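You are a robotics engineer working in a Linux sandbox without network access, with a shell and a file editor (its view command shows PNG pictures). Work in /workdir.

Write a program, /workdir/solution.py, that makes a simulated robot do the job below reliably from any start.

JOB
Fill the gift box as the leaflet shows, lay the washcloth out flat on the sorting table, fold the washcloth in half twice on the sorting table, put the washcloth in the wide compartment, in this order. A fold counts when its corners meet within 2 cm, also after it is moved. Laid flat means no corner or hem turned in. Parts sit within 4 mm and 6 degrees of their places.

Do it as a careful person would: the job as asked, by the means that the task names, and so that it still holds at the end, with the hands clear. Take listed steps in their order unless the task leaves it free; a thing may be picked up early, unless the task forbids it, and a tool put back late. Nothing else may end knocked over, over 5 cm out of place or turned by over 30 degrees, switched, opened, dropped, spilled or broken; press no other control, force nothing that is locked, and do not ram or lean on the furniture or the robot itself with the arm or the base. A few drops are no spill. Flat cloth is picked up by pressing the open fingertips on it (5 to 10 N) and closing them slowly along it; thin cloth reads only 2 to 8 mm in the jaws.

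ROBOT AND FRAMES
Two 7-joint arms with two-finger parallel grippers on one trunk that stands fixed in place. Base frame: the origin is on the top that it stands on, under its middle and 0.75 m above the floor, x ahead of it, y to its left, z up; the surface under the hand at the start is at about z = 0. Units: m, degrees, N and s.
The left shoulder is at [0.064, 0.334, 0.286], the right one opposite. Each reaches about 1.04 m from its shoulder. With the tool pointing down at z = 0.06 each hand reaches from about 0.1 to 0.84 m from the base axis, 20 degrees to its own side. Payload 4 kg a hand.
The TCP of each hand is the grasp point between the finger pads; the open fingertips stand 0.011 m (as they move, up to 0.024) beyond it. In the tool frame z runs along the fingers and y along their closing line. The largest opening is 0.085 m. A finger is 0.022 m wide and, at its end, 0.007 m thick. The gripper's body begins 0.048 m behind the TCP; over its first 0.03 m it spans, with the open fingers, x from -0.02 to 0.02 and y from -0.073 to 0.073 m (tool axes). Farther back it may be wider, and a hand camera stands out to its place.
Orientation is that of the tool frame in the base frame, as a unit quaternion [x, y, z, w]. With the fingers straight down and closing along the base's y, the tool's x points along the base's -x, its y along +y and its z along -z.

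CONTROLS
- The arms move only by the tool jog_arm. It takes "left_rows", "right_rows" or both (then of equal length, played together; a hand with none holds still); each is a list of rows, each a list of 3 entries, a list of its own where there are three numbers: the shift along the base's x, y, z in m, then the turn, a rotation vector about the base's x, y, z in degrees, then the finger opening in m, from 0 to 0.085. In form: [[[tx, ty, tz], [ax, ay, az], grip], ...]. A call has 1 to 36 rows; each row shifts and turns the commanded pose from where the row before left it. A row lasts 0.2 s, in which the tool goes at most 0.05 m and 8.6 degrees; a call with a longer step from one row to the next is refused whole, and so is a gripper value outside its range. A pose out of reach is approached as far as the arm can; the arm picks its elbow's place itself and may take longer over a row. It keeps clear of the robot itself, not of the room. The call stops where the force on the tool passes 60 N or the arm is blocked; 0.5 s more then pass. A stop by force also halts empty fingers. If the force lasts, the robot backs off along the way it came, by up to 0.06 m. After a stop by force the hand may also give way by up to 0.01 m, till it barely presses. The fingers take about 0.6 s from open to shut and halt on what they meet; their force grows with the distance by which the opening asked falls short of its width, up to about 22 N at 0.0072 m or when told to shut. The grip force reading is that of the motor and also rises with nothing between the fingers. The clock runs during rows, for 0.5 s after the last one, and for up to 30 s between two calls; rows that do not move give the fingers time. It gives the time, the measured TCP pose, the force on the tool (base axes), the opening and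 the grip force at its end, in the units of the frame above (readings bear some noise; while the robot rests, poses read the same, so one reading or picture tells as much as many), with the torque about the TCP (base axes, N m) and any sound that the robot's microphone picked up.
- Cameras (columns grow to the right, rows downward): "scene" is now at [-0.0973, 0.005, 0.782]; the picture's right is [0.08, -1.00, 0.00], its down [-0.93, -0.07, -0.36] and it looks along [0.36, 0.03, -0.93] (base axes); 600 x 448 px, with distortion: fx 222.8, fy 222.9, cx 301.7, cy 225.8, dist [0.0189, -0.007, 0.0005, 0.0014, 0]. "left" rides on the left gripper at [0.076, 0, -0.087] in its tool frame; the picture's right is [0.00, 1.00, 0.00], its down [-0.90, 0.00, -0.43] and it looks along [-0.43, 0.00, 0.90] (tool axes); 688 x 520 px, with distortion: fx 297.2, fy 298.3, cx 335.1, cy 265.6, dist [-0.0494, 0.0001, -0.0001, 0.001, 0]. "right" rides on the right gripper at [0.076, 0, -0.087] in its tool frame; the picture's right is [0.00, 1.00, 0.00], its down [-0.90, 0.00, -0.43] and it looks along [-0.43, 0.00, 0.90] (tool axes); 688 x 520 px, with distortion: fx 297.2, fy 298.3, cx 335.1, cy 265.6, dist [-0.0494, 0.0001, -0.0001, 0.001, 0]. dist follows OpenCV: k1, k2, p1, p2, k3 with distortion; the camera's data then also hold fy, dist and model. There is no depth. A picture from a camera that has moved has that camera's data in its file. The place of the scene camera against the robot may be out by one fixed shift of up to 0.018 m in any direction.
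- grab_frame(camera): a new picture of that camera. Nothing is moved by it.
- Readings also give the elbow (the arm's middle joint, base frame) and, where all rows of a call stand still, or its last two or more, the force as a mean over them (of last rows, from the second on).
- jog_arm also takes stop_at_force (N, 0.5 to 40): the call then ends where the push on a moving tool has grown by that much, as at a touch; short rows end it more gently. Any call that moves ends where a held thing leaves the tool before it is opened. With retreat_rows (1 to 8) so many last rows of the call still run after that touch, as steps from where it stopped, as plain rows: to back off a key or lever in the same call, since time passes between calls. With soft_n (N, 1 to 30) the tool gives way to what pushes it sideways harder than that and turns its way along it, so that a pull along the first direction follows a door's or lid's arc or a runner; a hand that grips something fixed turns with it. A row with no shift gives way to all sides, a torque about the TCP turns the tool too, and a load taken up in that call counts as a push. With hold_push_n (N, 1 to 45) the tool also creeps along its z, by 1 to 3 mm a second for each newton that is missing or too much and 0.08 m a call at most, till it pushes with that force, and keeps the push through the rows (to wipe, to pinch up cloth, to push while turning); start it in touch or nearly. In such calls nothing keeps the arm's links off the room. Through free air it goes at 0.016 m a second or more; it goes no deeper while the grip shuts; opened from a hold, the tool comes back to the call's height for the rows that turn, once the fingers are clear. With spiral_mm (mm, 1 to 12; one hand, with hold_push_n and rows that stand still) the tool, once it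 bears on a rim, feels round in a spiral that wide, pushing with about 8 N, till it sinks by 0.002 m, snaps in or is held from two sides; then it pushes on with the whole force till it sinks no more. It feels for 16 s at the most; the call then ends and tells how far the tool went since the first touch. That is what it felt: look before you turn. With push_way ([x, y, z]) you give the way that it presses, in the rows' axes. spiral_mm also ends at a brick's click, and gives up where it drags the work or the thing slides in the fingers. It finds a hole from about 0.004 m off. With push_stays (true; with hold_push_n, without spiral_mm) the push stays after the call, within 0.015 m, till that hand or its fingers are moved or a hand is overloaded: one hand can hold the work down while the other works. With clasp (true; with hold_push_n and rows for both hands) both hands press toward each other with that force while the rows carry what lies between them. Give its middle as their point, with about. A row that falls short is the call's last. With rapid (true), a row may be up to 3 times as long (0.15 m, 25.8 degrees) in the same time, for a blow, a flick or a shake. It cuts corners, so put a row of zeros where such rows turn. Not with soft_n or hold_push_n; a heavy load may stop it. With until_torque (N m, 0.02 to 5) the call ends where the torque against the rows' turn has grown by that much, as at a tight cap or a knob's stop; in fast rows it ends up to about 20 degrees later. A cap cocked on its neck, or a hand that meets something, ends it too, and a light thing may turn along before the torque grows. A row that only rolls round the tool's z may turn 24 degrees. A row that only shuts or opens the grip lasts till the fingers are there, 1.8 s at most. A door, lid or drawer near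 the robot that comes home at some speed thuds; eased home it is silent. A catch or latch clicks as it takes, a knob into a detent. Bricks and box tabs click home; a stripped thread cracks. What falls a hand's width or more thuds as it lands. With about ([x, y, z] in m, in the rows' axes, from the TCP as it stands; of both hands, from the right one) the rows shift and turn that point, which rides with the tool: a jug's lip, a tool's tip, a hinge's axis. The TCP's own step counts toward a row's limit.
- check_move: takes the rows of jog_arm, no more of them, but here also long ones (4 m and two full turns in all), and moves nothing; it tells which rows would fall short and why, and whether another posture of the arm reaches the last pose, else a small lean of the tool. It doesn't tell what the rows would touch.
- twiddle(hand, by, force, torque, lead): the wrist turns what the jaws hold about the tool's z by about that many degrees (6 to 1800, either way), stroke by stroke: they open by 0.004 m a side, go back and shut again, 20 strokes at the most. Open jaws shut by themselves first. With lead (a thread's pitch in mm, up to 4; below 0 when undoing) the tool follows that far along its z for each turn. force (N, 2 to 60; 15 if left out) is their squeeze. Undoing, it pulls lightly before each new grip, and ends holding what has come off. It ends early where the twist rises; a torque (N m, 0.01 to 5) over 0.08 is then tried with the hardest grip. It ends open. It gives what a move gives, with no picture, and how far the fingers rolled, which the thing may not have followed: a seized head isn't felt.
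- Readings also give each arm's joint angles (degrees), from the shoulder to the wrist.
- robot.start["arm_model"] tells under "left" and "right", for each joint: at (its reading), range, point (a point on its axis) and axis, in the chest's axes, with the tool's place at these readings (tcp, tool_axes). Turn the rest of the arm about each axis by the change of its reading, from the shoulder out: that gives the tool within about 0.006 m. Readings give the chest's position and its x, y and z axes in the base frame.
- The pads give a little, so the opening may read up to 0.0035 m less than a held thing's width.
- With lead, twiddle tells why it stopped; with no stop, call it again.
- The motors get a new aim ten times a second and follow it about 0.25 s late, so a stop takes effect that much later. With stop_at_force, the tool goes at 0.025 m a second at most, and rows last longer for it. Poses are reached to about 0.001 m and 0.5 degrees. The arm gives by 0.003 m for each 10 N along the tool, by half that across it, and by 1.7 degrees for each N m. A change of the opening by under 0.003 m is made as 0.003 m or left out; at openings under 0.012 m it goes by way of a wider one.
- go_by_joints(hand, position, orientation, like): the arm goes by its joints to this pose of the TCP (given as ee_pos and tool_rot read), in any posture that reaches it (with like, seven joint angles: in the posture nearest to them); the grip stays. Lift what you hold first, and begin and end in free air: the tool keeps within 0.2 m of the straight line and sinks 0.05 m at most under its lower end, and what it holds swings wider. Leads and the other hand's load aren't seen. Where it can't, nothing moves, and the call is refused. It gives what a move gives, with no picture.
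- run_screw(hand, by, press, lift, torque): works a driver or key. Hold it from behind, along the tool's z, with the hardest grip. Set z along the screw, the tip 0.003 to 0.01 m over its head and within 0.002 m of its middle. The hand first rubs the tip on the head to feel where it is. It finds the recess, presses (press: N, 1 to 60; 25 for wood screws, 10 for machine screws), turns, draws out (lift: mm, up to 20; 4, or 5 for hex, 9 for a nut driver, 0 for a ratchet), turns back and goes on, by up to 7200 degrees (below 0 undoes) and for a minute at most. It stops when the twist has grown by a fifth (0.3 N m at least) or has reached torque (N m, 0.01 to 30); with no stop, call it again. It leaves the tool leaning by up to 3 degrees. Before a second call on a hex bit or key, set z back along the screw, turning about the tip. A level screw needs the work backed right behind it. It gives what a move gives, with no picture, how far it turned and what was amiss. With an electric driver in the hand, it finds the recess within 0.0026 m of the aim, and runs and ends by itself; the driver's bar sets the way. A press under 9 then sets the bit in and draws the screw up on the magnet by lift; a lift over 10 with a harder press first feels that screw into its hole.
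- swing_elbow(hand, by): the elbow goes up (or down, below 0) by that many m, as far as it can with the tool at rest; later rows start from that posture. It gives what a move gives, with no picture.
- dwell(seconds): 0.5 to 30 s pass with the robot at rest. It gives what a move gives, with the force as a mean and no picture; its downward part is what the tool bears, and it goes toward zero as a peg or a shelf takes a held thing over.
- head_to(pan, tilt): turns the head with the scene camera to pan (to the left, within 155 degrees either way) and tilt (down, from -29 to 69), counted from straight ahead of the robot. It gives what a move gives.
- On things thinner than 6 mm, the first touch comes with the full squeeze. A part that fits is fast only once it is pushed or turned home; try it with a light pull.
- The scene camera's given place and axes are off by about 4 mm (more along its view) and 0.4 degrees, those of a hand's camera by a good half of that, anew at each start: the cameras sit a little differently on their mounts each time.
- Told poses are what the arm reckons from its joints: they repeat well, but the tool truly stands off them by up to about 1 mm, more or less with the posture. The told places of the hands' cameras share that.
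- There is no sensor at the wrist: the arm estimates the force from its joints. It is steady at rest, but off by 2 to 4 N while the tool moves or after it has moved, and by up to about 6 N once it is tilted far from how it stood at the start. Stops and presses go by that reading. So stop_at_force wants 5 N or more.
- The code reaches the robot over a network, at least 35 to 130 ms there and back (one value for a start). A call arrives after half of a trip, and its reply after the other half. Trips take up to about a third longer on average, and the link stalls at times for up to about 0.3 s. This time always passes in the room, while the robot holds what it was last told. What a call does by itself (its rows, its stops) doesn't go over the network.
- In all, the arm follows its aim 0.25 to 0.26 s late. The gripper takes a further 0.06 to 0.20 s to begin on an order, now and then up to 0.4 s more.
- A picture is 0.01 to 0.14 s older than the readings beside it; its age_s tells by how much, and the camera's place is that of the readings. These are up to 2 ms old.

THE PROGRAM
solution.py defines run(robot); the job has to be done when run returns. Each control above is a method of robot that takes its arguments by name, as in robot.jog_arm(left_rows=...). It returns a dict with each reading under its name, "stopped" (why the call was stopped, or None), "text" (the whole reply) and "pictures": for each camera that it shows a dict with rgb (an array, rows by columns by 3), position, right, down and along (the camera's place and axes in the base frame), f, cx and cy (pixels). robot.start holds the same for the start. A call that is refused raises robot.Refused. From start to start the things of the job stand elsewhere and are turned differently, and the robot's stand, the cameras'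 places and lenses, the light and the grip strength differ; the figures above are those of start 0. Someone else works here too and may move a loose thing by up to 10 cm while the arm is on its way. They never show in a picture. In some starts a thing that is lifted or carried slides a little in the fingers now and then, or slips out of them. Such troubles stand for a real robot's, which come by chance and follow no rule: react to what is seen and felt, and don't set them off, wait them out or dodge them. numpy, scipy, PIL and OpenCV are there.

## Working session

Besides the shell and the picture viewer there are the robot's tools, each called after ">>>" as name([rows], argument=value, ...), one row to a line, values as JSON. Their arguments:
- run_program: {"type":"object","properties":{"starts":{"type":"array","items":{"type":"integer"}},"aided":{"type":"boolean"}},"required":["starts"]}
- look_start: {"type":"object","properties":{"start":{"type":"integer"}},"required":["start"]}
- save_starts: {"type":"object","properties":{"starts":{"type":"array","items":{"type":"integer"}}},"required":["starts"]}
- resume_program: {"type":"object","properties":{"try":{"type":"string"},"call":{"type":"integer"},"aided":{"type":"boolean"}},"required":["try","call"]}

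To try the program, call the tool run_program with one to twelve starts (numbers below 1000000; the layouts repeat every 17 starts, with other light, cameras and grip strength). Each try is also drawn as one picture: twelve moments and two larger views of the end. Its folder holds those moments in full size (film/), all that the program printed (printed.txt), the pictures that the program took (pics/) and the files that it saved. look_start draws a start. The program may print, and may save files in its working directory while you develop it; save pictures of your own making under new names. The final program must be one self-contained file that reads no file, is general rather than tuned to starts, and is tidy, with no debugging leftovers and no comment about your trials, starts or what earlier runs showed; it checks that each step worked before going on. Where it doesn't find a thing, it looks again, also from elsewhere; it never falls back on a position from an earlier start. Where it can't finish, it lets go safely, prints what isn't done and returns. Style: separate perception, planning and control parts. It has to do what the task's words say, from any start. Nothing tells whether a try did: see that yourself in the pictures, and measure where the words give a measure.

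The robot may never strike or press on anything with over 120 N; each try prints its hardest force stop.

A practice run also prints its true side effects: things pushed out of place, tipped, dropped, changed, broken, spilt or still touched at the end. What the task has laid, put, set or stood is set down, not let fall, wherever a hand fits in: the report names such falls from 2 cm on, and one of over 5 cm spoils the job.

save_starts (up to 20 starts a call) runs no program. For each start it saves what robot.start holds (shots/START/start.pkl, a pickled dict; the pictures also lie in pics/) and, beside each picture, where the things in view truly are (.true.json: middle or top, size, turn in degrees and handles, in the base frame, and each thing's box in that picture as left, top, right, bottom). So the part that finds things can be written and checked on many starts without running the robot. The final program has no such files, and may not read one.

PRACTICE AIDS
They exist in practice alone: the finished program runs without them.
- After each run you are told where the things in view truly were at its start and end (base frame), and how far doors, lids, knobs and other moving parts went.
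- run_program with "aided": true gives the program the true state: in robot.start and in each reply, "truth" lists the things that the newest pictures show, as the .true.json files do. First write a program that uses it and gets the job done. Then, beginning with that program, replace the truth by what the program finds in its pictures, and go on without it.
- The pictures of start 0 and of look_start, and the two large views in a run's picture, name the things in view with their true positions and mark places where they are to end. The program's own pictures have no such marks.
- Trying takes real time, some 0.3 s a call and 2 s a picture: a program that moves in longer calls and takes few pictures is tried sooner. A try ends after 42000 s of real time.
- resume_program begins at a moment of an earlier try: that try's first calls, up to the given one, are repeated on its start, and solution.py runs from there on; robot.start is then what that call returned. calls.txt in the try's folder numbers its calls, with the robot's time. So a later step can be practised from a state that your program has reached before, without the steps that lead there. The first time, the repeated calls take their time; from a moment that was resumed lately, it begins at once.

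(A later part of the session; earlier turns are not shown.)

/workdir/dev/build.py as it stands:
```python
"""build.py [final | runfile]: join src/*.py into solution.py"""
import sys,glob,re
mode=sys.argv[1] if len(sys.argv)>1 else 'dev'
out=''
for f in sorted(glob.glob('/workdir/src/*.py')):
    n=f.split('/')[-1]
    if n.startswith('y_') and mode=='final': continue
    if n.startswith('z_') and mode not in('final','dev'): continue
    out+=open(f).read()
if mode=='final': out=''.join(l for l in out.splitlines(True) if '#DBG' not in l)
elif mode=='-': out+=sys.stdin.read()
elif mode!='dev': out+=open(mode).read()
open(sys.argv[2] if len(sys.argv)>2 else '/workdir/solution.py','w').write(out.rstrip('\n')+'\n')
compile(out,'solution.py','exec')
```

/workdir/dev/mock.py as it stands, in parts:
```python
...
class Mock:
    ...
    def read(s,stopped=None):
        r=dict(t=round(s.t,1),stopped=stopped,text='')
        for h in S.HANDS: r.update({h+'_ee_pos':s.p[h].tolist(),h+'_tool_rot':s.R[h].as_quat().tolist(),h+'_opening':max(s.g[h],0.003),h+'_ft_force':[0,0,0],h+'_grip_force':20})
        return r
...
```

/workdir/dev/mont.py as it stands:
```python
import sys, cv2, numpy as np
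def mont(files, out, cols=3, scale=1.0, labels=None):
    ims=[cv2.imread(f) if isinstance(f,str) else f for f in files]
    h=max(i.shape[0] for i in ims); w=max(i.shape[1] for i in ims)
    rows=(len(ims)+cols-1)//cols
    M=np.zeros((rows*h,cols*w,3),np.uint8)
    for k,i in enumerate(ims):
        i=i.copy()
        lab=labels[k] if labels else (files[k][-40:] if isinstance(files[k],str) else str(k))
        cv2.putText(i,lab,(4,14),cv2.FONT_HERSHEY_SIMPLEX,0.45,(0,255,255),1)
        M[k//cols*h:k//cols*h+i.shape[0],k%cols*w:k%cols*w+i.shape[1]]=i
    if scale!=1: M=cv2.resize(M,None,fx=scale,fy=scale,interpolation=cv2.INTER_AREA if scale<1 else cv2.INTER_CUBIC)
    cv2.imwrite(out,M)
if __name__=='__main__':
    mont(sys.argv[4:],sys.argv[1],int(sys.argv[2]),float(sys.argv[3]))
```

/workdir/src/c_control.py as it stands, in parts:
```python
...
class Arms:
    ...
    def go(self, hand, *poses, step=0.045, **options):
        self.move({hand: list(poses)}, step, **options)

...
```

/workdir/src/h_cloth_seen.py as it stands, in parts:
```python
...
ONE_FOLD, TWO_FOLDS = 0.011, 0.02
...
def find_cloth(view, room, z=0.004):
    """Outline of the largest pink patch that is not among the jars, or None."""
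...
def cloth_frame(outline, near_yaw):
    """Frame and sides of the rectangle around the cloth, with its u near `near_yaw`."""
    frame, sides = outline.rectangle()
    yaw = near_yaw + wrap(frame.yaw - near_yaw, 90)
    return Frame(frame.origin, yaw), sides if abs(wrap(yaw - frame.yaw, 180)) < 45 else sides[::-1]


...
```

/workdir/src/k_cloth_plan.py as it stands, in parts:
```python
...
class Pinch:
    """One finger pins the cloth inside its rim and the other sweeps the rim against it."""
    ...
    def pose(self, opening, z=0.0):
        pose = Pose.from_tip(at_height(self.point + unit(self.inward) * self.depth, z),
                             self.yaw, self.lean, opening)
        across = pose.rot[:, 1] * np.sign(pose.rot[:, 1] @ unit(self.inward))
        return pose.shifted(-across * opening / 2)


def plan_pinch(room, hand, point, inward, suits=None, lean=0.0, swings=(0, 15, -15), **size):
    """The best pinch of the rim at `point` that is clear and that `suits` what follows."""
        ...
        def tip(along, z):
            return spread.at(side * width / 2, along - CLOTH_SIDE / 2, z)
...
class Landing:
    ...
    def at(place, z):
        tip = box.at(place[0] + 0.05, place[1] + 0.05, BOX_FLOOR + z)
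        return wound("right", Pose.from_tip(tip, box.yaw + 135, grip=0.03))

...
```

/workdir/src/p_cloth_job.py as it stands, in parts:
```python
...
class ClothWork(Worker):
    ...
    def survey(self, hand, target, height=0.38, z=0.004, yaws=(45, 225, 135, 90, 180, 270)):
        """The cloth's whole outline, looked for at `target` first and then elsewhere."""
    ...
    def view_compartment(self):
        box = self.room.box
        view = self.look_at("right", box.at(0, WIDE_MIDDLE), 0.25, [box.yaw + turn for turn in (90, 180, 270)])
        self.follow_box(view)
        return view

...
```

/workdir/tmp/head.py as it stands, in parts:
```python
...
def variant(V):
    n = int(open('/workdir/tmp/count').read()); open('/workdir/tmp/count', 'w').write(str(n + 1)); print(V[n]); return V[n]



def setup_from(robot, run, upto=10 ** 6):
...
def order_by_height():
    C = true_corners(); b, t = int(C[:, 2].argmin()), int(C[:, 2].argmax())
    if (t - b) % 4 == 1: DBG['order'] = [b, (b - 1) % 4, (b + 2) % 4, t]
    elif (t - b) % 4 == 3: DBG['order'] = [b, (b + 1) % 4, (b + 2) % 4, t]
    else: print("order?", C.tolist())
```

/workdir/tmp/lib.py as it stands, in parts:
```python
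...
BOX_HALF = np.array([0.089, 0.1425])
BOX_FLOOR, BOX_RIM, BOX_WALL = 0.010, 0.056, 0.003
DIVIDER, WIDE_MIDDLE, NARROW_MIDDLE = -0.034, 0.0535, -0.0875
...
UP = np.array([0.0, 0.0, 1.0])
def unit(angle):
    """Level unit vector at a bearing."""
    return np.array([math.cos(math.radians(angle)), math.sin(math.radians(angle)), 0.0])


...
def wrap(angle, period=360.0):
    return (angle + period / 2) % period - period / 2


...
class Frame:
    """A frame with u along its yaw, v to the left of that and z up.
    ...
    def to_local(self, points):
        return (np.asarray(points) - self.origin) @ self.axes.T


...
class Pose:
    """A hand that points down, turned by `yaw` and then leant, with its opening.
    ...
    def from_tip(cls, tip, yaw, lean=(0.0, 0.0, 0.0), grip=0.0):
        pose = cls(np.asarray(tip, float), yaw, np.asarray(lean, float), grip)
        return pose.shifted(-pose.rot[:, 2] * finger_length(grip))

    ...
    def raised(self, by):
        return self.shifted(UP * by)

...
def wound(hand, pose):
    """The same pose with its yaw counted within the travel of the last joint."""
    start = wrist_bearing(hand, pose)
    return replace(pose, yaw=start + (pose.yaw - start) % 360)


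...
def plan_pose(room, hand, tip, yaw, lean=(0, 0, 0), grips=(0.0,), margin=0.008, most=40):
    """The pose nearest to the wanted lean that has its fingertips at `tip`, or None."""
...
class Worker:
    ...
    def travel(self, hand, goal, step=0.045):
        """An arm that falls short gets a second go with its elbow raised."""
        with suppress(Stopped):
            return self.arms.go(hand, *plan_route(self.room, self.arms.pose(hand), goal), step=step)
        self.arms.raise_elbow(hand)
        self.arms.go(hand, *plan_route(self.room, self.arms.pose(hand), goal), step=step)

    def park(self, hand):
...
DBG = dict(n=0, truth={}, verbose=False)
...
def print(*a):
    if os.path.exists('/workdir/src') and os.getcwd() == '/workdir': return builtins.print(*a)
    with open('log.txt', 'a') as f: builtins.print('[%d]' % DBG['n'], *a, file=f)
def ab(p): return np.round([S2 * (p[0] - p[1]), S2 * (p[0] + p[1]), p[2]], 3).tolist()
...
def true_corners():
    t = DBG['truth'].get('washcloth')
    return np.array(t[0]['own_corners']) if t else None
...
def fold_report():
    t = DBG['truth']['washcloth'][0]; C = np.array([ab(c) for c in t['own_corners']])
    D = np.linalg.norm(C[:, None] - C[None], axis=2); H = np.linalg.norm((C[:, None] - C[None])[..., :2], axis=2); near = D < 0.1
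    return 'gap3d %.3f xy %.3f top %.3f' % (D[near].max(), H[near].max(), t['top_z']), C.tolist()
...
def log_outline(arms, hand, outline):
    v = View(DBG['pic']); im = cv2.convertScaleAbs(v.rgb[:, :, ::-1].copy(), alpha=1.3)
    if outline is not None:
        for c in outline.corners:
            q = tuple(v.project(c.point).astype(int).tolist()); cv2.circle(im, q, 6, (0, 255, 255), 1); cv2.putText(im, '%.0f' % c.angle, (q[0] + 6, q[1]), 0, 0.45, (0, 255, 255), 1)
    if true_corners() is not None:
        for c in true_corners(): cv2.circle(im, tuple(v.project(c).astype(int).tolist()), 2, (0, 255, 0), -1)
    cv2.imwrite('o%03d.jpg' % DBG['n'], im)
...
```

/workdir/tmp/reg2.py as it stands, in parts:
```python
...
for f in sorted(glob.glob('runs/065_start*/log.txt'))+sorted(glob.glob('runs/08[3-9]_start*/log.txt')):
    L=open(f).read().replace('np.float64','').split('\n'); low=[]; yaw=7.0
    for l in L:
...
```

```bash
cd /workdir; for d in runs/06[6-9]* runs/07* runs/08*; do echo "== $d"; ls $d | grep -v -E '^(v|o)[0-9]+' | tr '\n' ' '; echo; grep -h -E "gap3d|^\[0\] [\{\(\[]" $d/log.txt | sed -E 's/np.float64//g; s/ +/ /g' | cut -c1-170 | head -12; done 2>/dev/null | head -170
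```

```text
== runs/066_start125
calls.txt film film.png log.txt pics printed.txt solution.py 
[0] {'run': '065_start125'}
[1] table gap3d 0.030 xy 0.014 top 0.038 [[0, 0, 3], [-10, 5, 7], [-11, 4, 13], [0, 13, 30]]
[6] STOWED gap3d 0.035 xy 0.027 top 0.042 [[0, 0, 13], [-4, 0, 20], [3, 11, 25], [20, 12, 39]] [-0.068, -0.024, 0.013]
== runs/067_start125
calls.txt film film.png log.txt pics printed.txt solution.py 
[0] {'run': '065_start125', 'aside': -0.03}
[1] table gap3d 0.030 xy 0.014 top 0.038 [[0, 0, 3], [-10, 5, 7], [-11, 4, 13], [0, 13, 30]]
[6] STOWED gap3d 0.038 xy 0.030 top 0.045 [[0, 0, 13], [-4, 7, 22], [8, 9, 24], [26, 6, 40]] [-0.075, -0.016, 0.013]
== runs/068_start130
calls.txt film film.png log.txt pics printed.txt solution.py 
[0] {'run': '065_start130'}
[1] table gap3d 0.025 xy 0.011 top 0.039 [[0, 0, 3], [-1, -5, 8], [-8, -1, 8], [2, 3, 28]]
[6] STOWED gap3d 0.027 xy 0.022 top 0.045 [[0, 0, 13], [-4, -4, 18], [-22, 4, 22], [-2, -4, 38]] [-0.045, -0.006, 0.013]
== runs/069_start130
calls.txt film film.png log.txt pics printed.txt solution.py 
[0] {'run': '065_start130', 'aside': -0.03}
[1] table gap3d 0.025 xy 0.011 top 0.039 [[0, 0, 3], [-1, -5, 8], [-8, -1, 8], [2, 3, 28]]
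[6] STOWED gap3d 0.026 xy 0.016 top 0.047 [[0, 0, 13], [-2, -4, 18], [-13, -1, 21], [2, -5, 38]] [-0.045, -0.011, 0.013]
== runs/070_start130
calls.txt film film.png log.txt pics printed.txt solution.py 
[0] ('065_start130', [{'at': (-1, -1), 'd': 0.045, 'lean': 10}, {'at': (-1, -1), 'd': 0.045, 'lean': 10}])
== runs/071_start130
calls.txt film film.png log.txt pics printed.txt solution.py 
[0] ('065_start130', [{'at': (1, 1), 'd': 0.045, 'lean': 10}, {'at': (1, 1), 'd': 0.045, 'lean': 10}])
== runs/072_start125
calls.txt film film.png log.txt pics printed.txt solution.py 
[0] ('065_start125', [{'at': (-1, -1), 'd': 0.045, 'lean': 10}, {'at': (-1, -1), 'd': 0.045, 'lean': 10}])
== runs/073_start125
calls.txt film film.png log.txt pics printed.txt solution.py 
[0] ('065_start125', [{'at': (1, 1), 'd': 0.045, 'lean': 10}, {'at': (1, 1), 'd': 0.045, 'lean': 10}])
== runs/074_start130
calls.txt film film.png log.txt pics printed.txt solution.py 
[0] ('065_start130', {'overs': (0, 0.008, 0.016), 'inset': 0.05, 'yaw': 135, 'grip': 0.03, 'z': 0.013})
[3] STOWED gap3d 0.030 xy 0.024 top 0.046 [[0, 0, 13], [0, -5, 18], [-21, 7, 17], [-3, 1, 40]] [-0.046, -0.011, 0.013]
== runs/075_start125
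calls.txt film film.png log.txt pics printed.txt solution.py 
[0] ('065_start125', {'overs': (0, 0.008, 0.016), 'inset': 0.05, 'yaw': 135, 'grip': 0.03, 'z': 0.013})
[3] STOWED gap3d 0.033 xy 0.019 top 0.044 [[0, 0, 13], [1, 3, 19], [4, 1, 24], [19, 2, 40]] [-0.067, -0.015, 0.013]
== runs/076_start125
calls.txt film film.png log.txt pics printed.txt solution.py 
[0] {'run': '065_start125', 'aside': -0.035, 'lean': 8, 'd': 0.045, 'path': [(-0.1, 0.165), (-0.07, 0.15), (-0.055, 0.125), (-0.02, 0.09), (0.003, 0.05), (0.014, 0.027), 
[1] table gap3d 0.030 xy 0.014 top 0.038 [[0, 0, 3], [-10, 5, 7], [-11, 4, 13], [0, 13, 30]]
[6] STOWED gap3d 0.033 xy 0.023 top 0.047 [[0, 0, 13], [-4, 5, 18], [2, -2, 18], [18, -1, 41]] [-0.064, -0.028, 0.013]
== runs/077_start125
calls.txt film film.png log.txt pics printed.txt solution.py 
[0] {'run': '065_start125', 'aside': -0.035, 'lean': 8, 'd': 0.035, 'path': [(-0.1, 0.165), (-0.07, 0.15), (-0.055, 0.125), (-0.02, 0.09), (0.003, 0.05), (0.014, 0.027), 
[1] table gap3d 0.030 xy 0.014 top 0.038 [[0, 0, 3], [-10, 5, 7], [-11, 4, 13], [0, 13, 30]]
[6] STOWED gap3d 0.029 xy 0.019 top 0.047 [[0, 0, 13], [-7, 3, 18], [-5, -2, 21], [12, 4, 39]] [-0.062, -0.029, 0.013]
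== runs/078_start130
calls.txt film film.png log.txt pics printed.txt solution.py 
[0] {'run': '065_start130', 'aside': -0.035, 'lean': 8, 'd': 0.045, 'path': [(-0.1, 0.165), (-0.07, 0.15), (-0.055, 0.125), (-0.02, 0.09), (0.003, 0.05), (0.014, 0.027), 
[1] table gap3d 0.025 xy 0.011 top 0.039 [[0, 0, 3], [-1, -5, 8], [-8, -1, 8], [2, 3, 28]]
[6] STOWED gap3d 0.030 xy 0.020 top 0.049 [[0, 0, 13], [2, -1, 19], [-3, 5, 23], [17, 1, 38]] [-0.056, -0.028, 0.013]
== runs/079_start130
calls.txt film film.png log.txt pics printed.txt solution.py 
[0] {'run': '065_start130', 'aside': -0.035, 'lean': 8, 'd': 0.035, 'path': [(-0.1, 0.165), (-0.07, 0.15), (-0.055, 0.125), (-0.02, 0.09), (0.003, 0.05), (0.014, 0.027), 
[1] table gap3d 0.025 xy 0.011 top 0.039 [[0, 0, 3], [-1, -5, 8], [-8, -1, 8], [2, 3, 28]]
[6] STOWED gap3d 0.027 xy 0.019 top 0.046 [[0, 0, 13], [-4, -2, 18], [-9, 2, 21], [9, -5, 38]] [-0.059, -0.016, 0.013]
== runs/080_start125
calls.txt film film.png log.txt pics printed.txt solution.py 
[0] {'run': '065_start125', 'aside': -0.035, 'lean': 8, 'd': 0.035, 'path': [(-0.1, 0.165, -8), (-0.07, 0.15, -8), (-0.055, 0.125, -8), (-0.02, 0.09, 0), (0.0, 0.05, 10),
[1] table gap3d 0.030 xy 0.014 top 0.038 [[0, 0, 3], [-10, 5, 7], [-11, 4, 13], [0, 13, 30]]
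[4] STOWED gap3d 0.037 xy 0.025 top 0.057 [[0, 0, 13], [-10, 5, 18], [-10, 0, 22], [15, 1, 45]] [-0.062, -0.03, 0.013]
== runs/081_start130
calls.txt film film.png log.txt pics printed.txt solution.py 
[0] {'run': '065_start130', 'aside': -0.035, 'lean': 8, 'd': 0.035, 'path': [(-0.1, 0.165, -8), (-0.07, 0.15, -8), (-0.055, 0.125, -8), (-0.02, 0.09, 0), (0.0, 0.05, 10),
[1] table gap3d 0.025 xy 0.011 top 0.039 [[0, 0, 3], [-1, -5, 8], [-8, -1, 8], [2, 3, 28]]
[4] STOWED gap3d 0.026 xy 0.016 top 0.046 [[0, 0, 13], [-3, -1, 18], [-9, 3, 20], [7, -1, 38]] [-0.054, -0.02, 0.013]
== runs/082_start0
calls.txt film film.png log.txt pairs.pkl pics printed.txt solution.py 
[0] [71.9, 8.7, -7.9, 104.3, 1.3, 67.1, 54.7] [7.9, 3.5, -18.0, 110.4, 1.1, 66.2, -71.3]
== runs/083_start127
calls.txt film film.png log.txt pics printed.txt solution.py 
[8] FOLD rect [0.2778 0.1352] area 0.0356 gap3d 0.020 xy 0.010 top 0.022 W [1, -2, 17] E [-10, -2, 20]
[33] FOLD rect [0.2792 0.1371] area 0.0360 gap3d 0.022 xy 0.019 top 0.022 W [-6, 12, 21] E [15, 12, 9]
[52] FOLD rect [0.2802 0.1362] area 0.0362 gap3d 0.023 xy 0.021 top 0.021 W [-10, 14, 16] E [-19, -8, 13]
[83] FOLD rect [0.2794 0.1377] area 0.0362 gap3d 0.019 xy 0.018 top 0.020 W [-9, 8, 11] E [-14, -12, 9]
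[108] FOLD rect [0.2766 0.1354] area 0.0353 gap3d 0.024 xy 0.013 top 0.023 W [-3, 7, 14] E [-13, -2, 23]
[129] FOLD rect [0.2759 0.1339] area 0.0351 gap3d 0.022 xy 0.009 top 0.024 W [3, 8, 15] E [-7, 1, 24]
== runs/084_start127
calls.txt film film.png log.txt pics printed.txt solution.py 
[10] FOLD rect [0.277 0.1366] area 0.0357 gap3d 0.022 xy 0.015 top 0.020 W [-6, 0, 14] E [-13, -8, 19]
[13] FOLD rect [0.1368 0.135 ] area 0.0170 gap3d 0.026 xy 0.017 top 0.037 [[0, 0, 4], [-6, -1, 9], [-4, 3, 15], [8, 9, 27]]
== runs/085_start127
calls.txt film film.png log.txt pics printed.txt solution.py 
[8] FOLD rect [0.2761 0.1354] area 0.0354 gap3d 0.020 xy 0.013 top 0.021 W [-2, 2, 16] E [-12, -4, 19]
[9] FOLD rect [0.2766 0.1354] area 0.0355 gap3d 0.020 xy 0.012 top 0.021 W [-2, 1, 14] E [-12, -3, 19]
[12] FOLD rect [0.1414 0.1338] area 0.0174 gap3d 0.024 xy 0.012 top 0.037 [[0, 0, 4], [-3, 0, 9], [-8, 2, 13], [4, 5, 27]]
[15] INBOX gap3d 0.032 xy 0.025 top 0.052 [[0, 0, 14], [-3, 2, 19], [-4, 2, 24], [19, -9, 38]] [-0.066, -0.013, 0.024] [-0.068 -0.018] [0.143 0.144] area 0.0190
[16] INBOX gap3d 0.036 xy 0.023 top 0.046 [[0, 0, 14], [0, 2, 19], [0, 4, 25], [16, -12, 44]] [-0.08, -0.02, 0.026] [-0.08 -0.03] [0.137 0.149] area 0.0186
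```

```bash
cd /workdir; ls runs/085_start127; cat runs/085_start127/log.txt | cut -c1-220; cat src/h_cloth_seen.py
```

```text
calls.txt
film
film.png
log.txt
o001.jpg
o002.jpg
o003.jpg
o004.jpg
o005.jpg
o006.jpg
o007.jpg
o008.jpg
o009.jpg
o010.jpg
o011.jpg
o012.jpg
o014.jpg
o015.jpg
o016.jpg
pics
printed.txt
solution.py
v001.pkl
v001.png
v002.pkl
v002.png
v003.pkl
v003.png
v004.pkl
v004.png
v005.pkl
v005.png
v006.pkl
v006.png
v007.pkl
v007.png
v008.pkl
v008.png
v009.pkl
v009.png
v010.pkl
v010.png
v011.pkl
v011.png
v012.pkl
v012.png
v013.pkl
v013.png
v014.pkl
v014.png
v015.pkl
v015.png
v016.pkl
v016.png
[0] 065_start127
[0]   strip [0.239, -0.035, 0.0] [0.052 0.03  0.026]
[0]   strip [0.239, -0.035, 0.0] [0.052 0.03  0.026]
[0] lane [0.361, 0.106, 0.0] -6 spread [0.228, 0.004, 0.0] 4.0
[1] survey t 162.0 area 1.02 flat True ('open 1.00 top 0.016', [[0.088, 0.162, 0.013], [0.074, -0.102, 0.005], [0.342, -0.112, 0.003], [0.349, 0.149, 0.003]])
[2]   pinched left z 0.0045 op 0.0023 gf 43.7 lean [ 0. -0.  0.] c0:28mm
[3]   pinched right z 0.0048 op 0.0044 gf 8.8 lean [-0.  0.  0.] c3:24mm
[4]    lower left [0.016, -0.002, 0.004] c1:2mm
[5]    lower right [0.018, 0.002, 0.004] c2:1mm
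[6]    lower left [-0.001, 0.001, -0.0] c1:0mm
[7]    lower right [0.001, -0.0, -0.0] c2:1mm
[7]    land {'left': ([0.124, -0.016, 0.02], [0.0, 0.0]), 'right': ([0.357, -0.011, 0.02], [-7.0, -7.0])}
[8]   FOLD rect [0.2761 0.1354] area 0.0354 gap3d 0.020 xy 0.013 top 0.021 W [-2, 2, 16] E [-12, -4, 19]
[9]   FOLD rect [0.2766 0.1354] area 0.0355 gap3d 0.020 xy 0.012 top 0.021 W [-2, 1, 14] E [-12, -3, 19]
[10]   pinched left z 0.0059 op 0.0068 gf 34.2 lean [-8.  7.  0.] c3:67mm
[11]    lower left [-0.001, -0.001, 0.011] c0:129mm
[11]    land {'left': ([0.243, 0.025, 0.026], [0.0, 0.0])}
[12]   FOLD rect [0.1414 0.1338] area 0.0174 gap3d 0.024 xy 0.012 top 0.037 [[0, 0, 4], [-3, 0, 9], [-8, 2, 13], [4, 5, 27]]
[13]   box (array([-0.2,  0.8,  0. ]), '-0.04', 70)
[14]   pinched right z 0.0107 op 0.0083 gf 40.7 lean [-13.  -2.   0.] c2:97mm
[15]   box (array([ 1.4, -1.2,  0. ]), '0.08', 69)
[15]   INBOX gap3d 0.032 xy 0.025 top 0.052 [[0, 0, 14], [-3, 2, 19], [-4, 2, 24], [19, -9, 38]] [-0.066, -0.013, 0.024] [-0.068 -0.018] [0.143 0.144] area 0.0190
[16]   box (array([ 0. , -0.3,  0. ]), '-0.02', 80)
[16]   INBOX gap3d 0.036 xy 0.023 top 0.046 [[0, 0, 14], [0, 2, 19], [0, 4, 25], [16, -12, 44]] [-0.08, -0.02, 0.026] [-0.08 -0.03] [0.137 0.149] area 0.0186
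[16] end 264.1
# ======================================================================================
# Perception: the washcloth
# ======================================================================================

PINK = 0.26
END_FROM_FOLD = 0.066
# Heights at which the rim of the folded cloth shows.
ONE_FOLD, TWO_FOLDS = 0.011, 0.02


@dataclass
class Corner:
    """A convex corner of the cloth's outline."""
    point: np.ndarray
    inward: float
    angle: float
    blunt: float
    index: int

    @property
    def flaw(self):
        """0 for a crisp right angle, 1 and more for what is unlike the corner of a hem."""
        return max(abs(self.angle - 88) / 20, self.blunt / 0.006)


class Outline:
    """The cloth's rim on the table: evenly spaced points, anticlockwise."""

    SPACING = 0.002

    def __init__(self, points, seen):
        lengths = np.r_[0, np.cumsum(np.linalg.norm(np.diff(points, axis=0), axis=1))]
        along = np.arange(0, lengths[-1], self.SPACING)
        self.points = np.column_stack([np.interp(along, lengths, points[:, k]) for k in range(3)])
        self.seen = np.interp(along, lengths, seen.astype(float)) > 0.99
        moments = cv2.moments(self.points[:, :2].astype(np.float32) * 1000)
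        self.area = moments["m00"] / 1e6
        self.centre = np.array([moments["m10"], moments["m01"], 0]) / moments["m00"] / 1000

    @property
    def whole(self):
        return self.seen.mean() > 0.97

    def stretch(self, index, start, end):
        """Indices of the points from `start` to `end` metres along the rim from `index`."""
        steps = np.arange(round(start / self.SPACING), round(end / self.SPACING) + 1)
        return (index + steps) % len(self.points)

    def line(self, index, start, end):
        """Middle and direction of the rim over a stretch."""
        points = self.points[self.stretch(index, start, end)]
        way = np.linalg.svd(points - points.mean(0))[2][0]
        return points.mean(0), way * np.sign(way @ (points[-1] - points[0]))

    def along(self, corner, length):
        """The point on the rim that is `length` metres, anticlockwise, from a corner."""
        middle, way = self.line(corner.index, length - 0.025, length + 0.025)
        return middle + way * (length - (middle - corner.point) @ way)

    @cached_property
    def corners(self):
        reach = round(0.016 / self.SPACING)
        back = self.points - np.roll(self.points, reach, 0)
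        ahead = np.roll(self.points, -reach, 0) - self.points
        turn = np.degrees(np.arctan2(np.cross(back, ahead)[:, 2], (back * ahead).sum(1)))
        peaks = (turn > 35) & (turn == ndimage.maximum_filter1d(turn, 2 * reach + 1, mode="wrap"))
        found = []
        for index in np.flatnonzero(peaks):
            if not self.seen[self.stretch(index, -0.012, 0.012)].all():
                continue
            (a, into), (b, out) = self.line(index, -0.03, -0.005), self.line(index, 0.005, 0.03)
            angle = 180 - wrap(bearing(out) - bearing(into)) % 360
            if not 15 < angle < 150:
                continue
            apex = crossing(a, into, b, out)
            inward = out - into
            near = self.points[self.stretch(index, -0.012, 0.012)]
            blunt = max(0.0, ((near - apex) @ unit(bearing(inward))).min())
            point = apex + unit(bearing(inward)) * max(0.0, blunt - 0.0015)
            found.append(Corner(point, bearing(inward), angle, blunt, int(index)))
        return found

    def corner_near(self, point, within, flaw=math.inf):
        near = [corner for corner in self.corners
                if span(corner.point, point) < within and corner.flaw < flaw]
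        return min(near, key=lambda corner: span(corner.point, point), default=None)

    def rectangle(self):
        """Frame and sides of the tightest rectangle around the rim."""
        centre, sides, yaw = cv2.minAreaRect(self.points[:, :2].astype(np.float32) * 1000)
        return Frame(at_height(centre, 0) / 1000, yaw), np.array(sides) / 1000


def find_cloth(view, room, z=0.004):
    """Outline of the largest pink patch that is not among the jars, or None."""
    free = view.past_fingers & (cv2.blur(view.rgb.max(2), (3, 3)) > 0.22 * np.median(view.rgb))
    pink = (view.magenta > PINK) & (view.log_rgb[..., 0] > view.log_rgb[..., 2] - 0.05)
    mask = cv2.morphologyEx((pink & free).astype(np.uint8), cv2.MORPH_OPEN, np.ones((2, 2)))
    mask = np.roll(mask, (-1, -1), (0, 1)) | mask & pink
    open_view = cv2.erode(free.astype(np.uint8), np.ones((7, 7)), borderValue=0)
    best = None
    for contour in cv2.findContours(mask, cv2.RETR_EXTERNAL, cv2.CHAIN_APPROX_NONE)[0]:
        pixels = contour[::-1 if cv2.contourArea(contour, True) > 0 else 1, 0]
        if cv2.contourArea(contour) < 150 or (view.rays(pixels)[:, 2] > -0.2).any():
            continue
        smooth = ndimage.gaussian_filter1d(pixels.astype(float), 1.0, axis=0, mode="wrap")
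        outline = Outline(view.on_level(smooth, z), open_view[pixels[:, 1], pixels[:, 0]] > 0)
        if (outline.area > 0.0012 and not room.among_jars(outline.centre)
                and (best is None or outline.area > best.area)):
            best = outline
    return best


def flat_corners(outline):
    """The four corners, anticlockwise, if the outline is that of the whole cloth lying flat."""
    corners = sorted((corner for corner in outline.corners if corner.flaw < 1.3),
                     key=lambda corner: -span(corner.point, outline.centre))[:4]
    corners.sort(key=lambda corner: corner.index)
    if len(corners) < 4 or outline.area < 0.93 * CLOTH_SIDE ** 2:
        return None
    sides = [span(a.point, b.point) for a, b in zip(corners, corners[1:] + corners[:1])]
    return corners if min(sides) > CLOTH_SIDE - 0.018 else None


def cloth_frame(outline, near_yaw):
    """Frame and sides of the rectangle around the cloth, with its u near `near_yaw`."""
    frame, sides = outline.rectangle()
    yaw = near_yaw + wrap(frame.yaw - near_yaw, 90)
    return Frame(frame.origin, yaw), sides if abs(wrap(yaw - frame.yaw, 180)) < 45 else sides[::-1]


def far_end(outline, near_yaw):
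    """Frame of a cloth folded once, and the middle of its end that faces the box.

    Both are measured from the fold, whose corners are crisp even where the layers are not flush.
    """
    frame, sides = cloth_frame(outline, near_yaw)
    corners = [outline.corner_near(frame.to_base([*(sides * [side, 1] / 2), 0]), 0.03) for side in (-1, 1)]
    if None in corners:
        raise Failed("the folded cloth has no square corners")
    return (Frame(frame.origin, bearing(corners[1].point - corners[0].point)),
            outline.along(corners[1], -END_FROM_FOLD))


def corner_stack(outline, box):
    """Where the four corners of the pad lie in the box: at its end near the divider and the robot."""
    local = box.to_local(outline.points)[:, :2]
    near = np.linalg.norm(local - local[local.sum(1).argmin()], axis=1) < 0.035
    return local[near].min(0) + (0.009, 0.005)


def free_hems(outline):
    """Pairs of crisp corners, in anticlockwise order, with a whole straight hem between them."""
    crisp = [corner for corner in outline.corners if corner.flaw < 1]
    pairs = []
    for a, b in zip(crisp, crisp[1:] + crisp[:1]):
        length = span(a.point, b.point)
        along_rim = (b.index - a.index) % len(outline.points) * outline.SPACING
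        if abs(length - CLOTH_SIDE) < 0.025 and along_rim < 1.12 * length:
            pairs.append((a, b))
    return pairs
```

```bash
cd /workdir; python3 dev/mont.py tmp/m.jpg 2 1.0 runs/085_start127/o012.jpg runs/085_start127/o014.jpg runs/085_start127/o015.jpg runs/085_start127/o016.jpg; cat runs/085_start127/printed.txt | head; tail -30 runs/085_start127/calls.txt | cut -c1-200
```

```text
113 208.5 s jog_arm
114 209.9 s jog_arm
115 211.8 s jog_arm
116 214.6 s jog_arm
117 214.6 s grab_frame
118 216.7 s jog_arm
119 217.6 s jog_arm
120 219.6 s jog_arm
121 221.0 s jog_arm
122 221.1 s grab_frame
123 224.5 s jog_arm
124 227.6 s jog_arm
125 227.6 s grab_frame
126 233.1 s jog_arm
127 233.1 s grab_frame
128 234.2 s jog_arm
129 236.7 s jog_arm
130 238.6 s jog_arm
131 241.8 s jog_arm
132 244.3 s jog_arm
133 247.7 s jog_arm
134 249.4 s jog_arm
135 254.6 s jog_arm
136 254.6 s grab_frame
137 256.6 s jog_arm
138 258.0 s jog_arm
139 260.3 s jog_arm
140 262.3 s jog_arm
141 264.1 s jog_arm
142 264.1 s grab_frame
```

View /workdir/tmp/m.jpg

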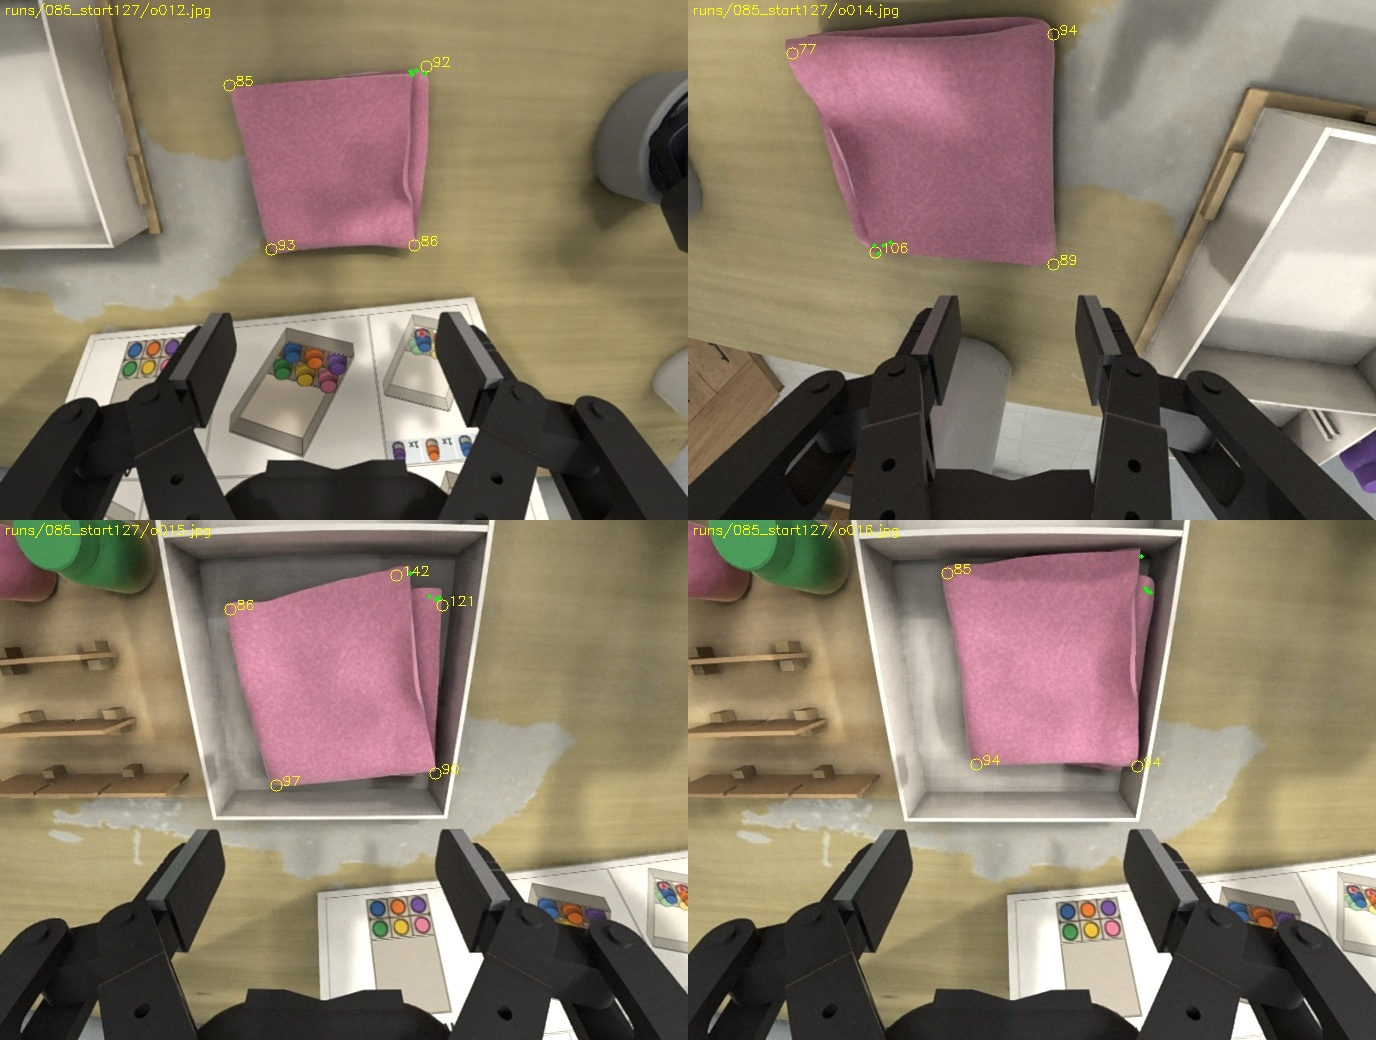

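```bash
cd /workdir; cat > tmp/r11.py <<'EOF'

def plan_stow2(room, pad, sides, V):
    box = room.box
    if V.get('edge', 'N') == 'N':
        pad, sides = Frame(pad.origin, pad.yaw + 90), sides[::-1]
    turn = wrap(box.yaw - pad.yaw)
    def way(pinch, aside):
        start, lean, v = pinch.pose(0.0).tip, unit(box.yaw) * -V.get('lean', 8), WIDE_MIDDLE + aside + V.get('dv', 0)
        marks = [(start + unit(pad.yaw) * along + UP * z, pinch.yaw, pinch.lean)
                 for along, z in ((0.0, 0.05), (0.0, 0.11), (0.0, 0.17))]
        marks += [(box.at(u, v, z), pinch.yaw + turn, lean) for u, z in V.get('path', (
            (-0.09, 0.165), (-0.06, 0.15), (-0.045, 0.125), (-0.01, 0.09), (0.013, 0.05),
            (0.024, 0.027), (0.036, 0.022)))]
        poses = [plan_pose(room, "right", *mark, margin=-1) for mark in marks]
        return poses if all(poses) else None
    aside = V.get('aside', 0.035)
    d = V.get('d', 0.035)
    pinch = plan_pinch(room, "right", pad.at(sides[0] / 2, aside), pad.yaw + 180,
                       lambda pinch: way(pinch, aside), V.get('lean', 8), (0,), depth=d, opening=d + 0.014, height=0.05)
    print(pinch)
    poses = way(pinch, aside)
    end = poses[-1]
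    undo = Pinch(end.tip + unit(box.yaw) * pinch.depth, box.yaw + 180, end.yaw, end.lean, pinch.depth)
    release = [undo.pose(opening, end.tip[2] + 0.1 * opening) for opening in (0.02, 0.028, 0.028)]
    return pinch, poses, release + [release[-1].raised(0.03), release[-1].raised(0.09)], turn

def rel(turn=0):
    C = np.array([ab(c) for c in true_corners()])[DBG['order']]; C[:, :2] -= C[0, :2]
    c, s = math.cos(math.radians(-turn)), math.sin(math.radians(-turn))
    C[:, :2] = C[:, :2] @ np.array([[c, s], [-s, c]])
    return fold_report()[0], (C * 1000).round().astype(int).tolist()

def run(robot):
    V = variant(eval(open('/workdir/tmp/jobs').read()))
    arms, room, w = setup_from(robot, V['run'], V.get('upto', 10 ** 6))
    if V.get('room'): arms, room, w = setup_from(robot, V['room'])
    try:
        outline = w.survey("left", w.strip.at(0.035, 0.065), 0.26, TWO_FOLDS)
        order_by_height(); print('table', rel())
        w.park("left")
        pinch, poses, release, turn = plan_stow2(room, *cloth_frame(outline, w.strip.yaw), V)
        w.pinch("right", pinch, corner=False, z=TWO_FOLDS)
        arms.go("right", *poses[:3], step=0.02)
        arms.go("right", *poses[3:6], step=0.02)
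        arms.go("right", *poses[6:], step=0.012)
        arms.go("right", *release)
        outline = find_cloth(w.view_compartment(), room, 0.024); log_outline(arms, "right", outline)
        print('STOWED', rel(turn), np.round(room.box.to_local(true_corners()).mean(0), 3).tolist())
    except Exception:
        import traceback; print('CRASH', traceback.format_exc()[-400:])
    print('end', arms.reading['t'])
EOF
echo 0 > tmp/count
cat > tmp/jobs <<'EOF'
[dict(run='065_start127', aside=0.035), dict(run='065_start125', aside=0.035), dict(run='065_start130', aside=0.035)]
EOF
cat tmp/head.py tmp/r11.py | python3 dev/build.py -
```

```text
(no output)
```

>>> resume_program(try="085_start127", call=122, aided=true)

```text
start 127: the program ran to its end; ended at 257 s after 14 calls; force stops 0; side effects: none; picture: runs/086_start127/film.png
truly, at the start (base frame, m): long strip middle [0.566, -0.481, 0.028], turned -45.0 degrees; short strip middle [0.495, -0.552, 0.028], turned -45.0 degrees; short strip middle [0.53, -0.516, 0.028], turned -45.0 degrees; pink jar middle [0.453, -0.598, 0.04], turned -7.0 degrees; yellow jar middle [0.453, -0.704, 0.04], turned -57.0 degrees; green jar middle [0.4, -0.544, 0.04], turned -32.0 degrees; purple jar middle [0.346, -0.598, 0.04], turned -107.0 degrees; orange jar middle [0.506, -0.651, 0.04], turned 18.0 degrees; blue jar middle [0.4, -0.651, 0.04], turned -82.0 degrees; washcloth middle [0.035, -0.143, 0.021], its own corners [[0.072, -0.173, 0.003], [0.021, -0.069, 0.006], [-0.032, -0.168, 0.031], [0.06, -0.244, 0.003]], 29% lying open; sorting table top [0.362, -0.189, 0.0], turned -45.0 degrees; wide compartment top [0.365, -0.381, 0.01], turned -45.0 degrees; gift leaflet middle [0.406,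 -0.056, 0.133], turned -34.0 degrees; gift box middle [0.327, -0.419, 0.031], turned -45.0 degrees; gift board middle [0.407, -0.499, 0.01], turned -45.0 degrees
truly, at the end (base frame, m): long strip middle [0.566, -0.481, 0.028], turned -45.0 degrees; short strip middle [0.495, -0.552, 0.028], turned -45.0 degrees; short strip middle [0.53, -0.516, 0.028], turned -45.0 degrees; pink jar middle [0.453, -0.598, 0.04], turned -8.0 degrees; green jar middle [0.4, -0.544, 0.04], turned -33.0 degrees; purple jar middle [0.346, -0.598, 0.04], turned -108.0 degrees; orange jar middle [0.506, -0.651, 0.04], turned 17.0 degrees; washcloth middle [0.368, -0.372, 0.023], its own corners [[0.382, -0.288, 0.019], [0.37, -0.277, 0.017], [0.381, -0.294, 0.037], [0.382, -0.285, 0.024]], 27% lying open; sorting table top [0.362, -0.189, 0.0], turned -45.0 degrees; wide compartment top [0.365, -0.382, 0.01], turned -45.0 degrees; gift box middle [0.328, -0.419, 0.031], turned -45.0 degrees; gift board middle [0.407, -0.499, 0.01], turned -45.0 degrees; gift leaflet middle [0.424, -0.036, 0.133], turned -38.0 degrees
```

>>> resume_program(try="065_start125", call=111, aided=true)

```text
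start 125: the program ran to its end; ended at 242 s after 14 calls; force stops 0; side effects: none; picture: runs/087_start125/film.png
truly, at the start (base frame, m): long strip middle [0.566, -0.481, 0.028], turned -45.0 degrees; short strip middle [0.495, -0.551, 0.028], turned -45.0 degrees; short strip middle [0.531, -0.516, 0.028], turned -45.0 degrees; pink jar middle [0.453, -0.597, 0.04], turned -7.0 degrees; yellow jar middle [0.468, -0.716, 0.04], turned 130.0 degrees; green jar middle [0.4, -0.544, 0.04], turned -32.0 degrees; purple jar middle [0.347, -0.598, 0.04], turned -107.0 degrees; orange jar middle [0.507, -0.65, 0.04], turned 18.0 degrees; blue jar middle [0.4, -0.651, 0.04], turned -82.0 degrees; washcloth middle [0.132, -0.18, 0.022], its own corners [[0.159, -0.218, 0.003], [0.134, -0.101, 0.007], [0.063, -0.196, 0.032], [0.135, -0.285, 0.003]], 27% lying open; sorting table top [0.362, -0.189, 0.0], turned -45.0 degrees; wide compartment top [0.365, -0.381, 0.01], turned -45.0 degrees; gift leaflet middle [0.423, -0.079, 0.133], turned -38.0 degrees; gift board middle [0.407, -0.498, 0.01], turned -45.0 degrees; gift box middle [0.328, -0.419, 0.031], turned -45.0 degrees
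truly, at the end (base frame, m): long strip middle [0.566, -0.481, 0.028], turned -45.0 degrees; short strip middle [0.495, -0.551, 0.028], turned -45.0 degrees; short strip middle [0.531, -0.516, 0.028], turned -45.0 degrees; pink jar middle [0.454, -0.597, 0.04], turned -7.0 degrees; yellow jar middle [0.468, -0.716, 0.04], turned 130.0 degrees; green jar middle [0.4, -0.544, 0.04], turned -32.0 degrees; purple jar middle [0.347, -0.598, 0.04], turned -107.0 degrees; orange jar middle [0.507, -0.65, 0.04], turned 18.0 degrees; blue jar middle [0.4, -0.651, 0.04], turned -82.0 degrees; washcloth middle [0.369, -0.361, 0.025], its own corners [[0.379, -0.277, 0.02], [0.368, -0.266, 0.014], [0.388, -0.291, 0.039], [0.378, -0.276, 0.025]], 25% lying open; sorting table top [0.362, -0.189, 0.0], turned -45.0 degrees; wide compartment top [0.365, -0.381, 0.01], turned -45.0 degrees; gift box middle [0.328, -0.419, 0.031], turned -45.0 degrees; gift board middle [0.407, -0.498, 0.01], turned -45.0 degrees; gift leaflet middle [0.443, -0.062, 0.133], turned -42.0 degrees
truly, parts that move: right drawer of the table slides from 0 (shut) to 310 (open) mm: 0 at the start, 0 to 0 on the way, 0 at the end; left drawer of the table slides from 0 (shut) to 310 (open) mm: 0 at the start, 0 to 0 on the way, 0 at the end; brown mailer left front ear turns from 90 (shut) to 0 (open) degrees: -0 at the start, -0 to -0 on the way, -0 at the end; brown mailer front wall turns from 90 (shut) to 0 (open) degrees: 0 at the start, 0 to 0 on the way, 0 at the end; brown mailer right front ear turns from 90 (shut) to 0 (open) degrees: -0 at the start, -0 to -0 on the way, -0 at the end
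```

>>> resume_program(try="065_start130", call=175, aided=true)

```text
start 130: the program ran to its end; ended at 359 s after 14 calls; force stops 0; side effects: none; picture: runs/088_start130/film.png
truly, at the start (base frame, m): long strip middle [0.566, -0.481, 0.028], turned -45.0 degrees; short strip middle [0.495, -0.551, 0.028], turned -45.0 degrees; short strip middle [0.531, -0.516, 0.028], turned -45.0 degrees; pink jar middle [0.453, -0.597, 0.04], turned -7.0 degrees; yellow jar middle [0.453, -0.704, 0.04], turned -57.0 degrees; green jar middle [0.4, -0.544, 0.04], turned -32.0 degrees; purple jar middle [0.347, -0.598, 0.04], turned -107.0 degrees; orange jar middle [0.525, -0.655, 0.04], turned -140.0 degrees; blue jar middle [0.4, -0.651, 0.04], turned -82.0 degrees; washcloth middle [0.112, -0.118, 0.021], its own corners [[0.148, -0.15, 0.003], [0.105, -0.043, 0.007], [0.041, -0.136, 0.032], [0.122, -0.224, 0.003]], 28% lying open; sorting table top [0.362, -0.189, 0.0], turned -45.0 degrees; wide compartment top [0.365, -0.381, 0.01], turned -45.0 degrees; gift leaflet middle [0.394, -0.023, 0.133], turned -41.0 degrees; gift board middle [0.407, -0.498, 0.01], turned -45.0 degrees; gift box middle [0.328, -0.419, 0.031], turned -45.0 degrees; teal t-shirt middle [0.607, -0.788, 0.037], its own corners (two of the hem, then the upper outer ends) [[0.662, -0.845, 0.002], [0.603, -0.801, 0.001], [0.638, -0.688, 0.001], [0.586, -0.885, 0.001]], the middle of its top edge [0.557, -0.72, 0.005], 19% lying open
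truly, at the end (base frame, m): long strip middle [0.566, -0.481, 0.028], turned -45.0 degrees; short strip middle [0.495, -0.551, 0.028], turned -45.0 degrees; short strip middle [0.531, -0.516, 0.028], turned -45.0 degrees; pink jar middle [0.454, -0.597, 0.04], turned -7.0 degrees; green jar middle [0.4, -0.544, 0.04], turned -32.0 degrees; purple jar middle [0.347, -0.598, 0.04], turned -107.0 degrees; orange jar middle [0.525, -0.655, 0.04], turned -140.0 degrees; washcloth middle [0.364, -0.367, 0.023], its own corners [[0.376, -0.274, 0.017], [0.375, -0.279, 0.013], [0.374, -0.29, 0.038], [0.381, -0.28, 0.024]], 26% lying open; sorting table top [0.362, -0.189, 0.0], turned -45.0 degrees; wide compartment top [0.365, -0.381, 0.01], turned -45.0 degrees; gift box middle [0.328, -0.419, 0.031], turned -45.0 degrees; gift board middle [0.407, -0.498, 0.01], turned -45.0 degrees; gift leaflet middle [0.395, -0.023, 0.133], turned -41.0 degrees
```

```bash
cd /workdir; for d in runs/08[6-9]*; do echo "== $d"; grep -v -E "strip|box \(" $d/log.txt | sed -E 's/np.float64//g; s/ +/ /g' | cut -c1-220; done
```

```text
== runs/086_start127
[0] {'run': '065_start127', 'aside': 0.035}
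[1] table ('gap3d 0.024 xy 0.012 top 0.037', [[0, 0, 4], [-3, 0, 9], [-8, 2, 13], [4, 5, 27]])
[1] Pinch(point=array([ 0.22623779, -0.09484749, 0. ]), inward=229.82322311401367, yaw=319.8232231140137, lean=array([-5.16118442, -6.11246066, 0. ]), depth=0.035, opening=0.049, height=0.05)
[2] pinched right z 0.0100 op 0.0088 gf 40.1 lean [-5. -6. 0.] c2:97mm
[3] STOWED ('gap3d 0.029 xy 0.020 top 0.048', [[0, 0, 17], [-1, 17, 19], [-4, 15, 24], [2, 20, 37]]) [-0.059, 0.13, 0.024]
[3] end 256.7
== runs/087_start125
[0] {'run': '065_start125', 'aside': 0.035}
[1] table ('gap3d 0.030 xy 0.014 top 0.038', [[0, 0, 3], [-10, 5, 7], [-11, 4, 13], [0, 13, 30]])
[1] Pinch(point=array([ 0.23393129, -0.0649778 , 0. ]), inward=226.9252052307129, yaw=316.9252052307129, lean=array([-5.46361999, -5.8437023 , 0. ]), depth=0.035, opening=0.049, height=0.05)
[2] pinched right z 0.0092 op 0.0068 gf 41.3 lean [-5. -6. 0.] c2:96mm
[3] STOWED ('gap3d 0.041 xy 0.032 top 0.047', [[0, 0, 14], [-1, 16, 20], [0, 14, 25], [2, 32, 39]]) [-0.065, 0.136, 0.024]
[3] end 242.1
== runs/088_start130
[0] {'run': '065_start130', 'aside': 0.035}
[1] table ('gap3d 0.025 xy 0.011 top 0.039', [[0, 0, 3], [-1, -5, 8], [-8, -1, 8], [2, 3, 28]])
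[1] Pinch(point=array([ 0.22790273, -0.07569795, 0. ]), inward=232.47991561889648, yaw=322.4799156188965, lean=array([-4.87231594, -6.34511918, 0. ]), depth=0.035, opening=0.049, height=0.05)
[2] pinched right z 0.0098 op 0.0084 gf 39.8 lean [-5. -6. 0.] c2:98mm
[3] STOWED ('gap3d 0.028 xy 0.016 top 0.044', [[0, 0, 13], [-4, -3, 17], [-4, 5, 24], [8, 9, 38]]) [-0.064, 0.133, 0.023]
[3] end 358.4
```

```bash
cd /workdir; python3 - <<'EOF'
s=open('tmp/r11.py').read()
s=s.replace("""    except Exception:
        import traceback""","""        box = room.box
        local = box.to_local(outline.points)[:, :2] * (1, -1)
        near = np.linalg.norm(local - local[local.sum(1).argmin()], axis=1) < 0.035
        stack = (local[near].min(0) + (0.009, 0.005)) * (1, -1)
        print('stack', stack.round(3), np.round(cloth_frame(outline, box.yaw)[1], 3))
        def at(place, z): return wound("right", Pose.from_tip(box.at(place[0] + 0.055, place[1] - 0.05, BOX_FLOOR + z), box.yaw + 180, grip=0.03))
        w.travel("right", at(stack, 0.06))
        for over in V.get('overs', (0.005,)):
            home = np.array([BOX_WALL - BOX_HALF[0] - over, stack[1]])
            arms.go("right", at(stack, 0.013), step=0.012)
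            arms.go("right", at(home, 0.013), at(home, 0.013), step=0.006)
            arms.go("right", at(home, 0.03), at(home, 0.09), step=0.012)
            stack = home
            outline = find_cloth(w.view_compartment(), room, 0.024); log_outline(arms, "right", outline)
            print('TUCKED', over, rel(turn), np.round(room.box.to_local(true_corners()).mean(0), 3).tolist(), np.round(cloth_frame(outline, box.yaw)[1], 3))
    except Exception:
        import traceback""")
open('tmp/r11.py','w').write(s)
EOF
echo 0 > tmp/count
cat > tmp/jobs <<'EOF'
[dict(run=r, **v) for v in (dict(aside=0.015, dv=-0.008), dict(aside=0.035, dv=-0.01, lean=16, d=0.04)) for r in ('065_start127', '065_start125', '065_start130')]
EOF
cat tmp/head.py tmp/r11.py | python3 dev/build.py -; python3 dev/mont.py tmp/m.jpg 3 0.66 runs/08[678]*/o002.jpg runs/08[678]*/o003.jpg
```

```text
(no output)
```

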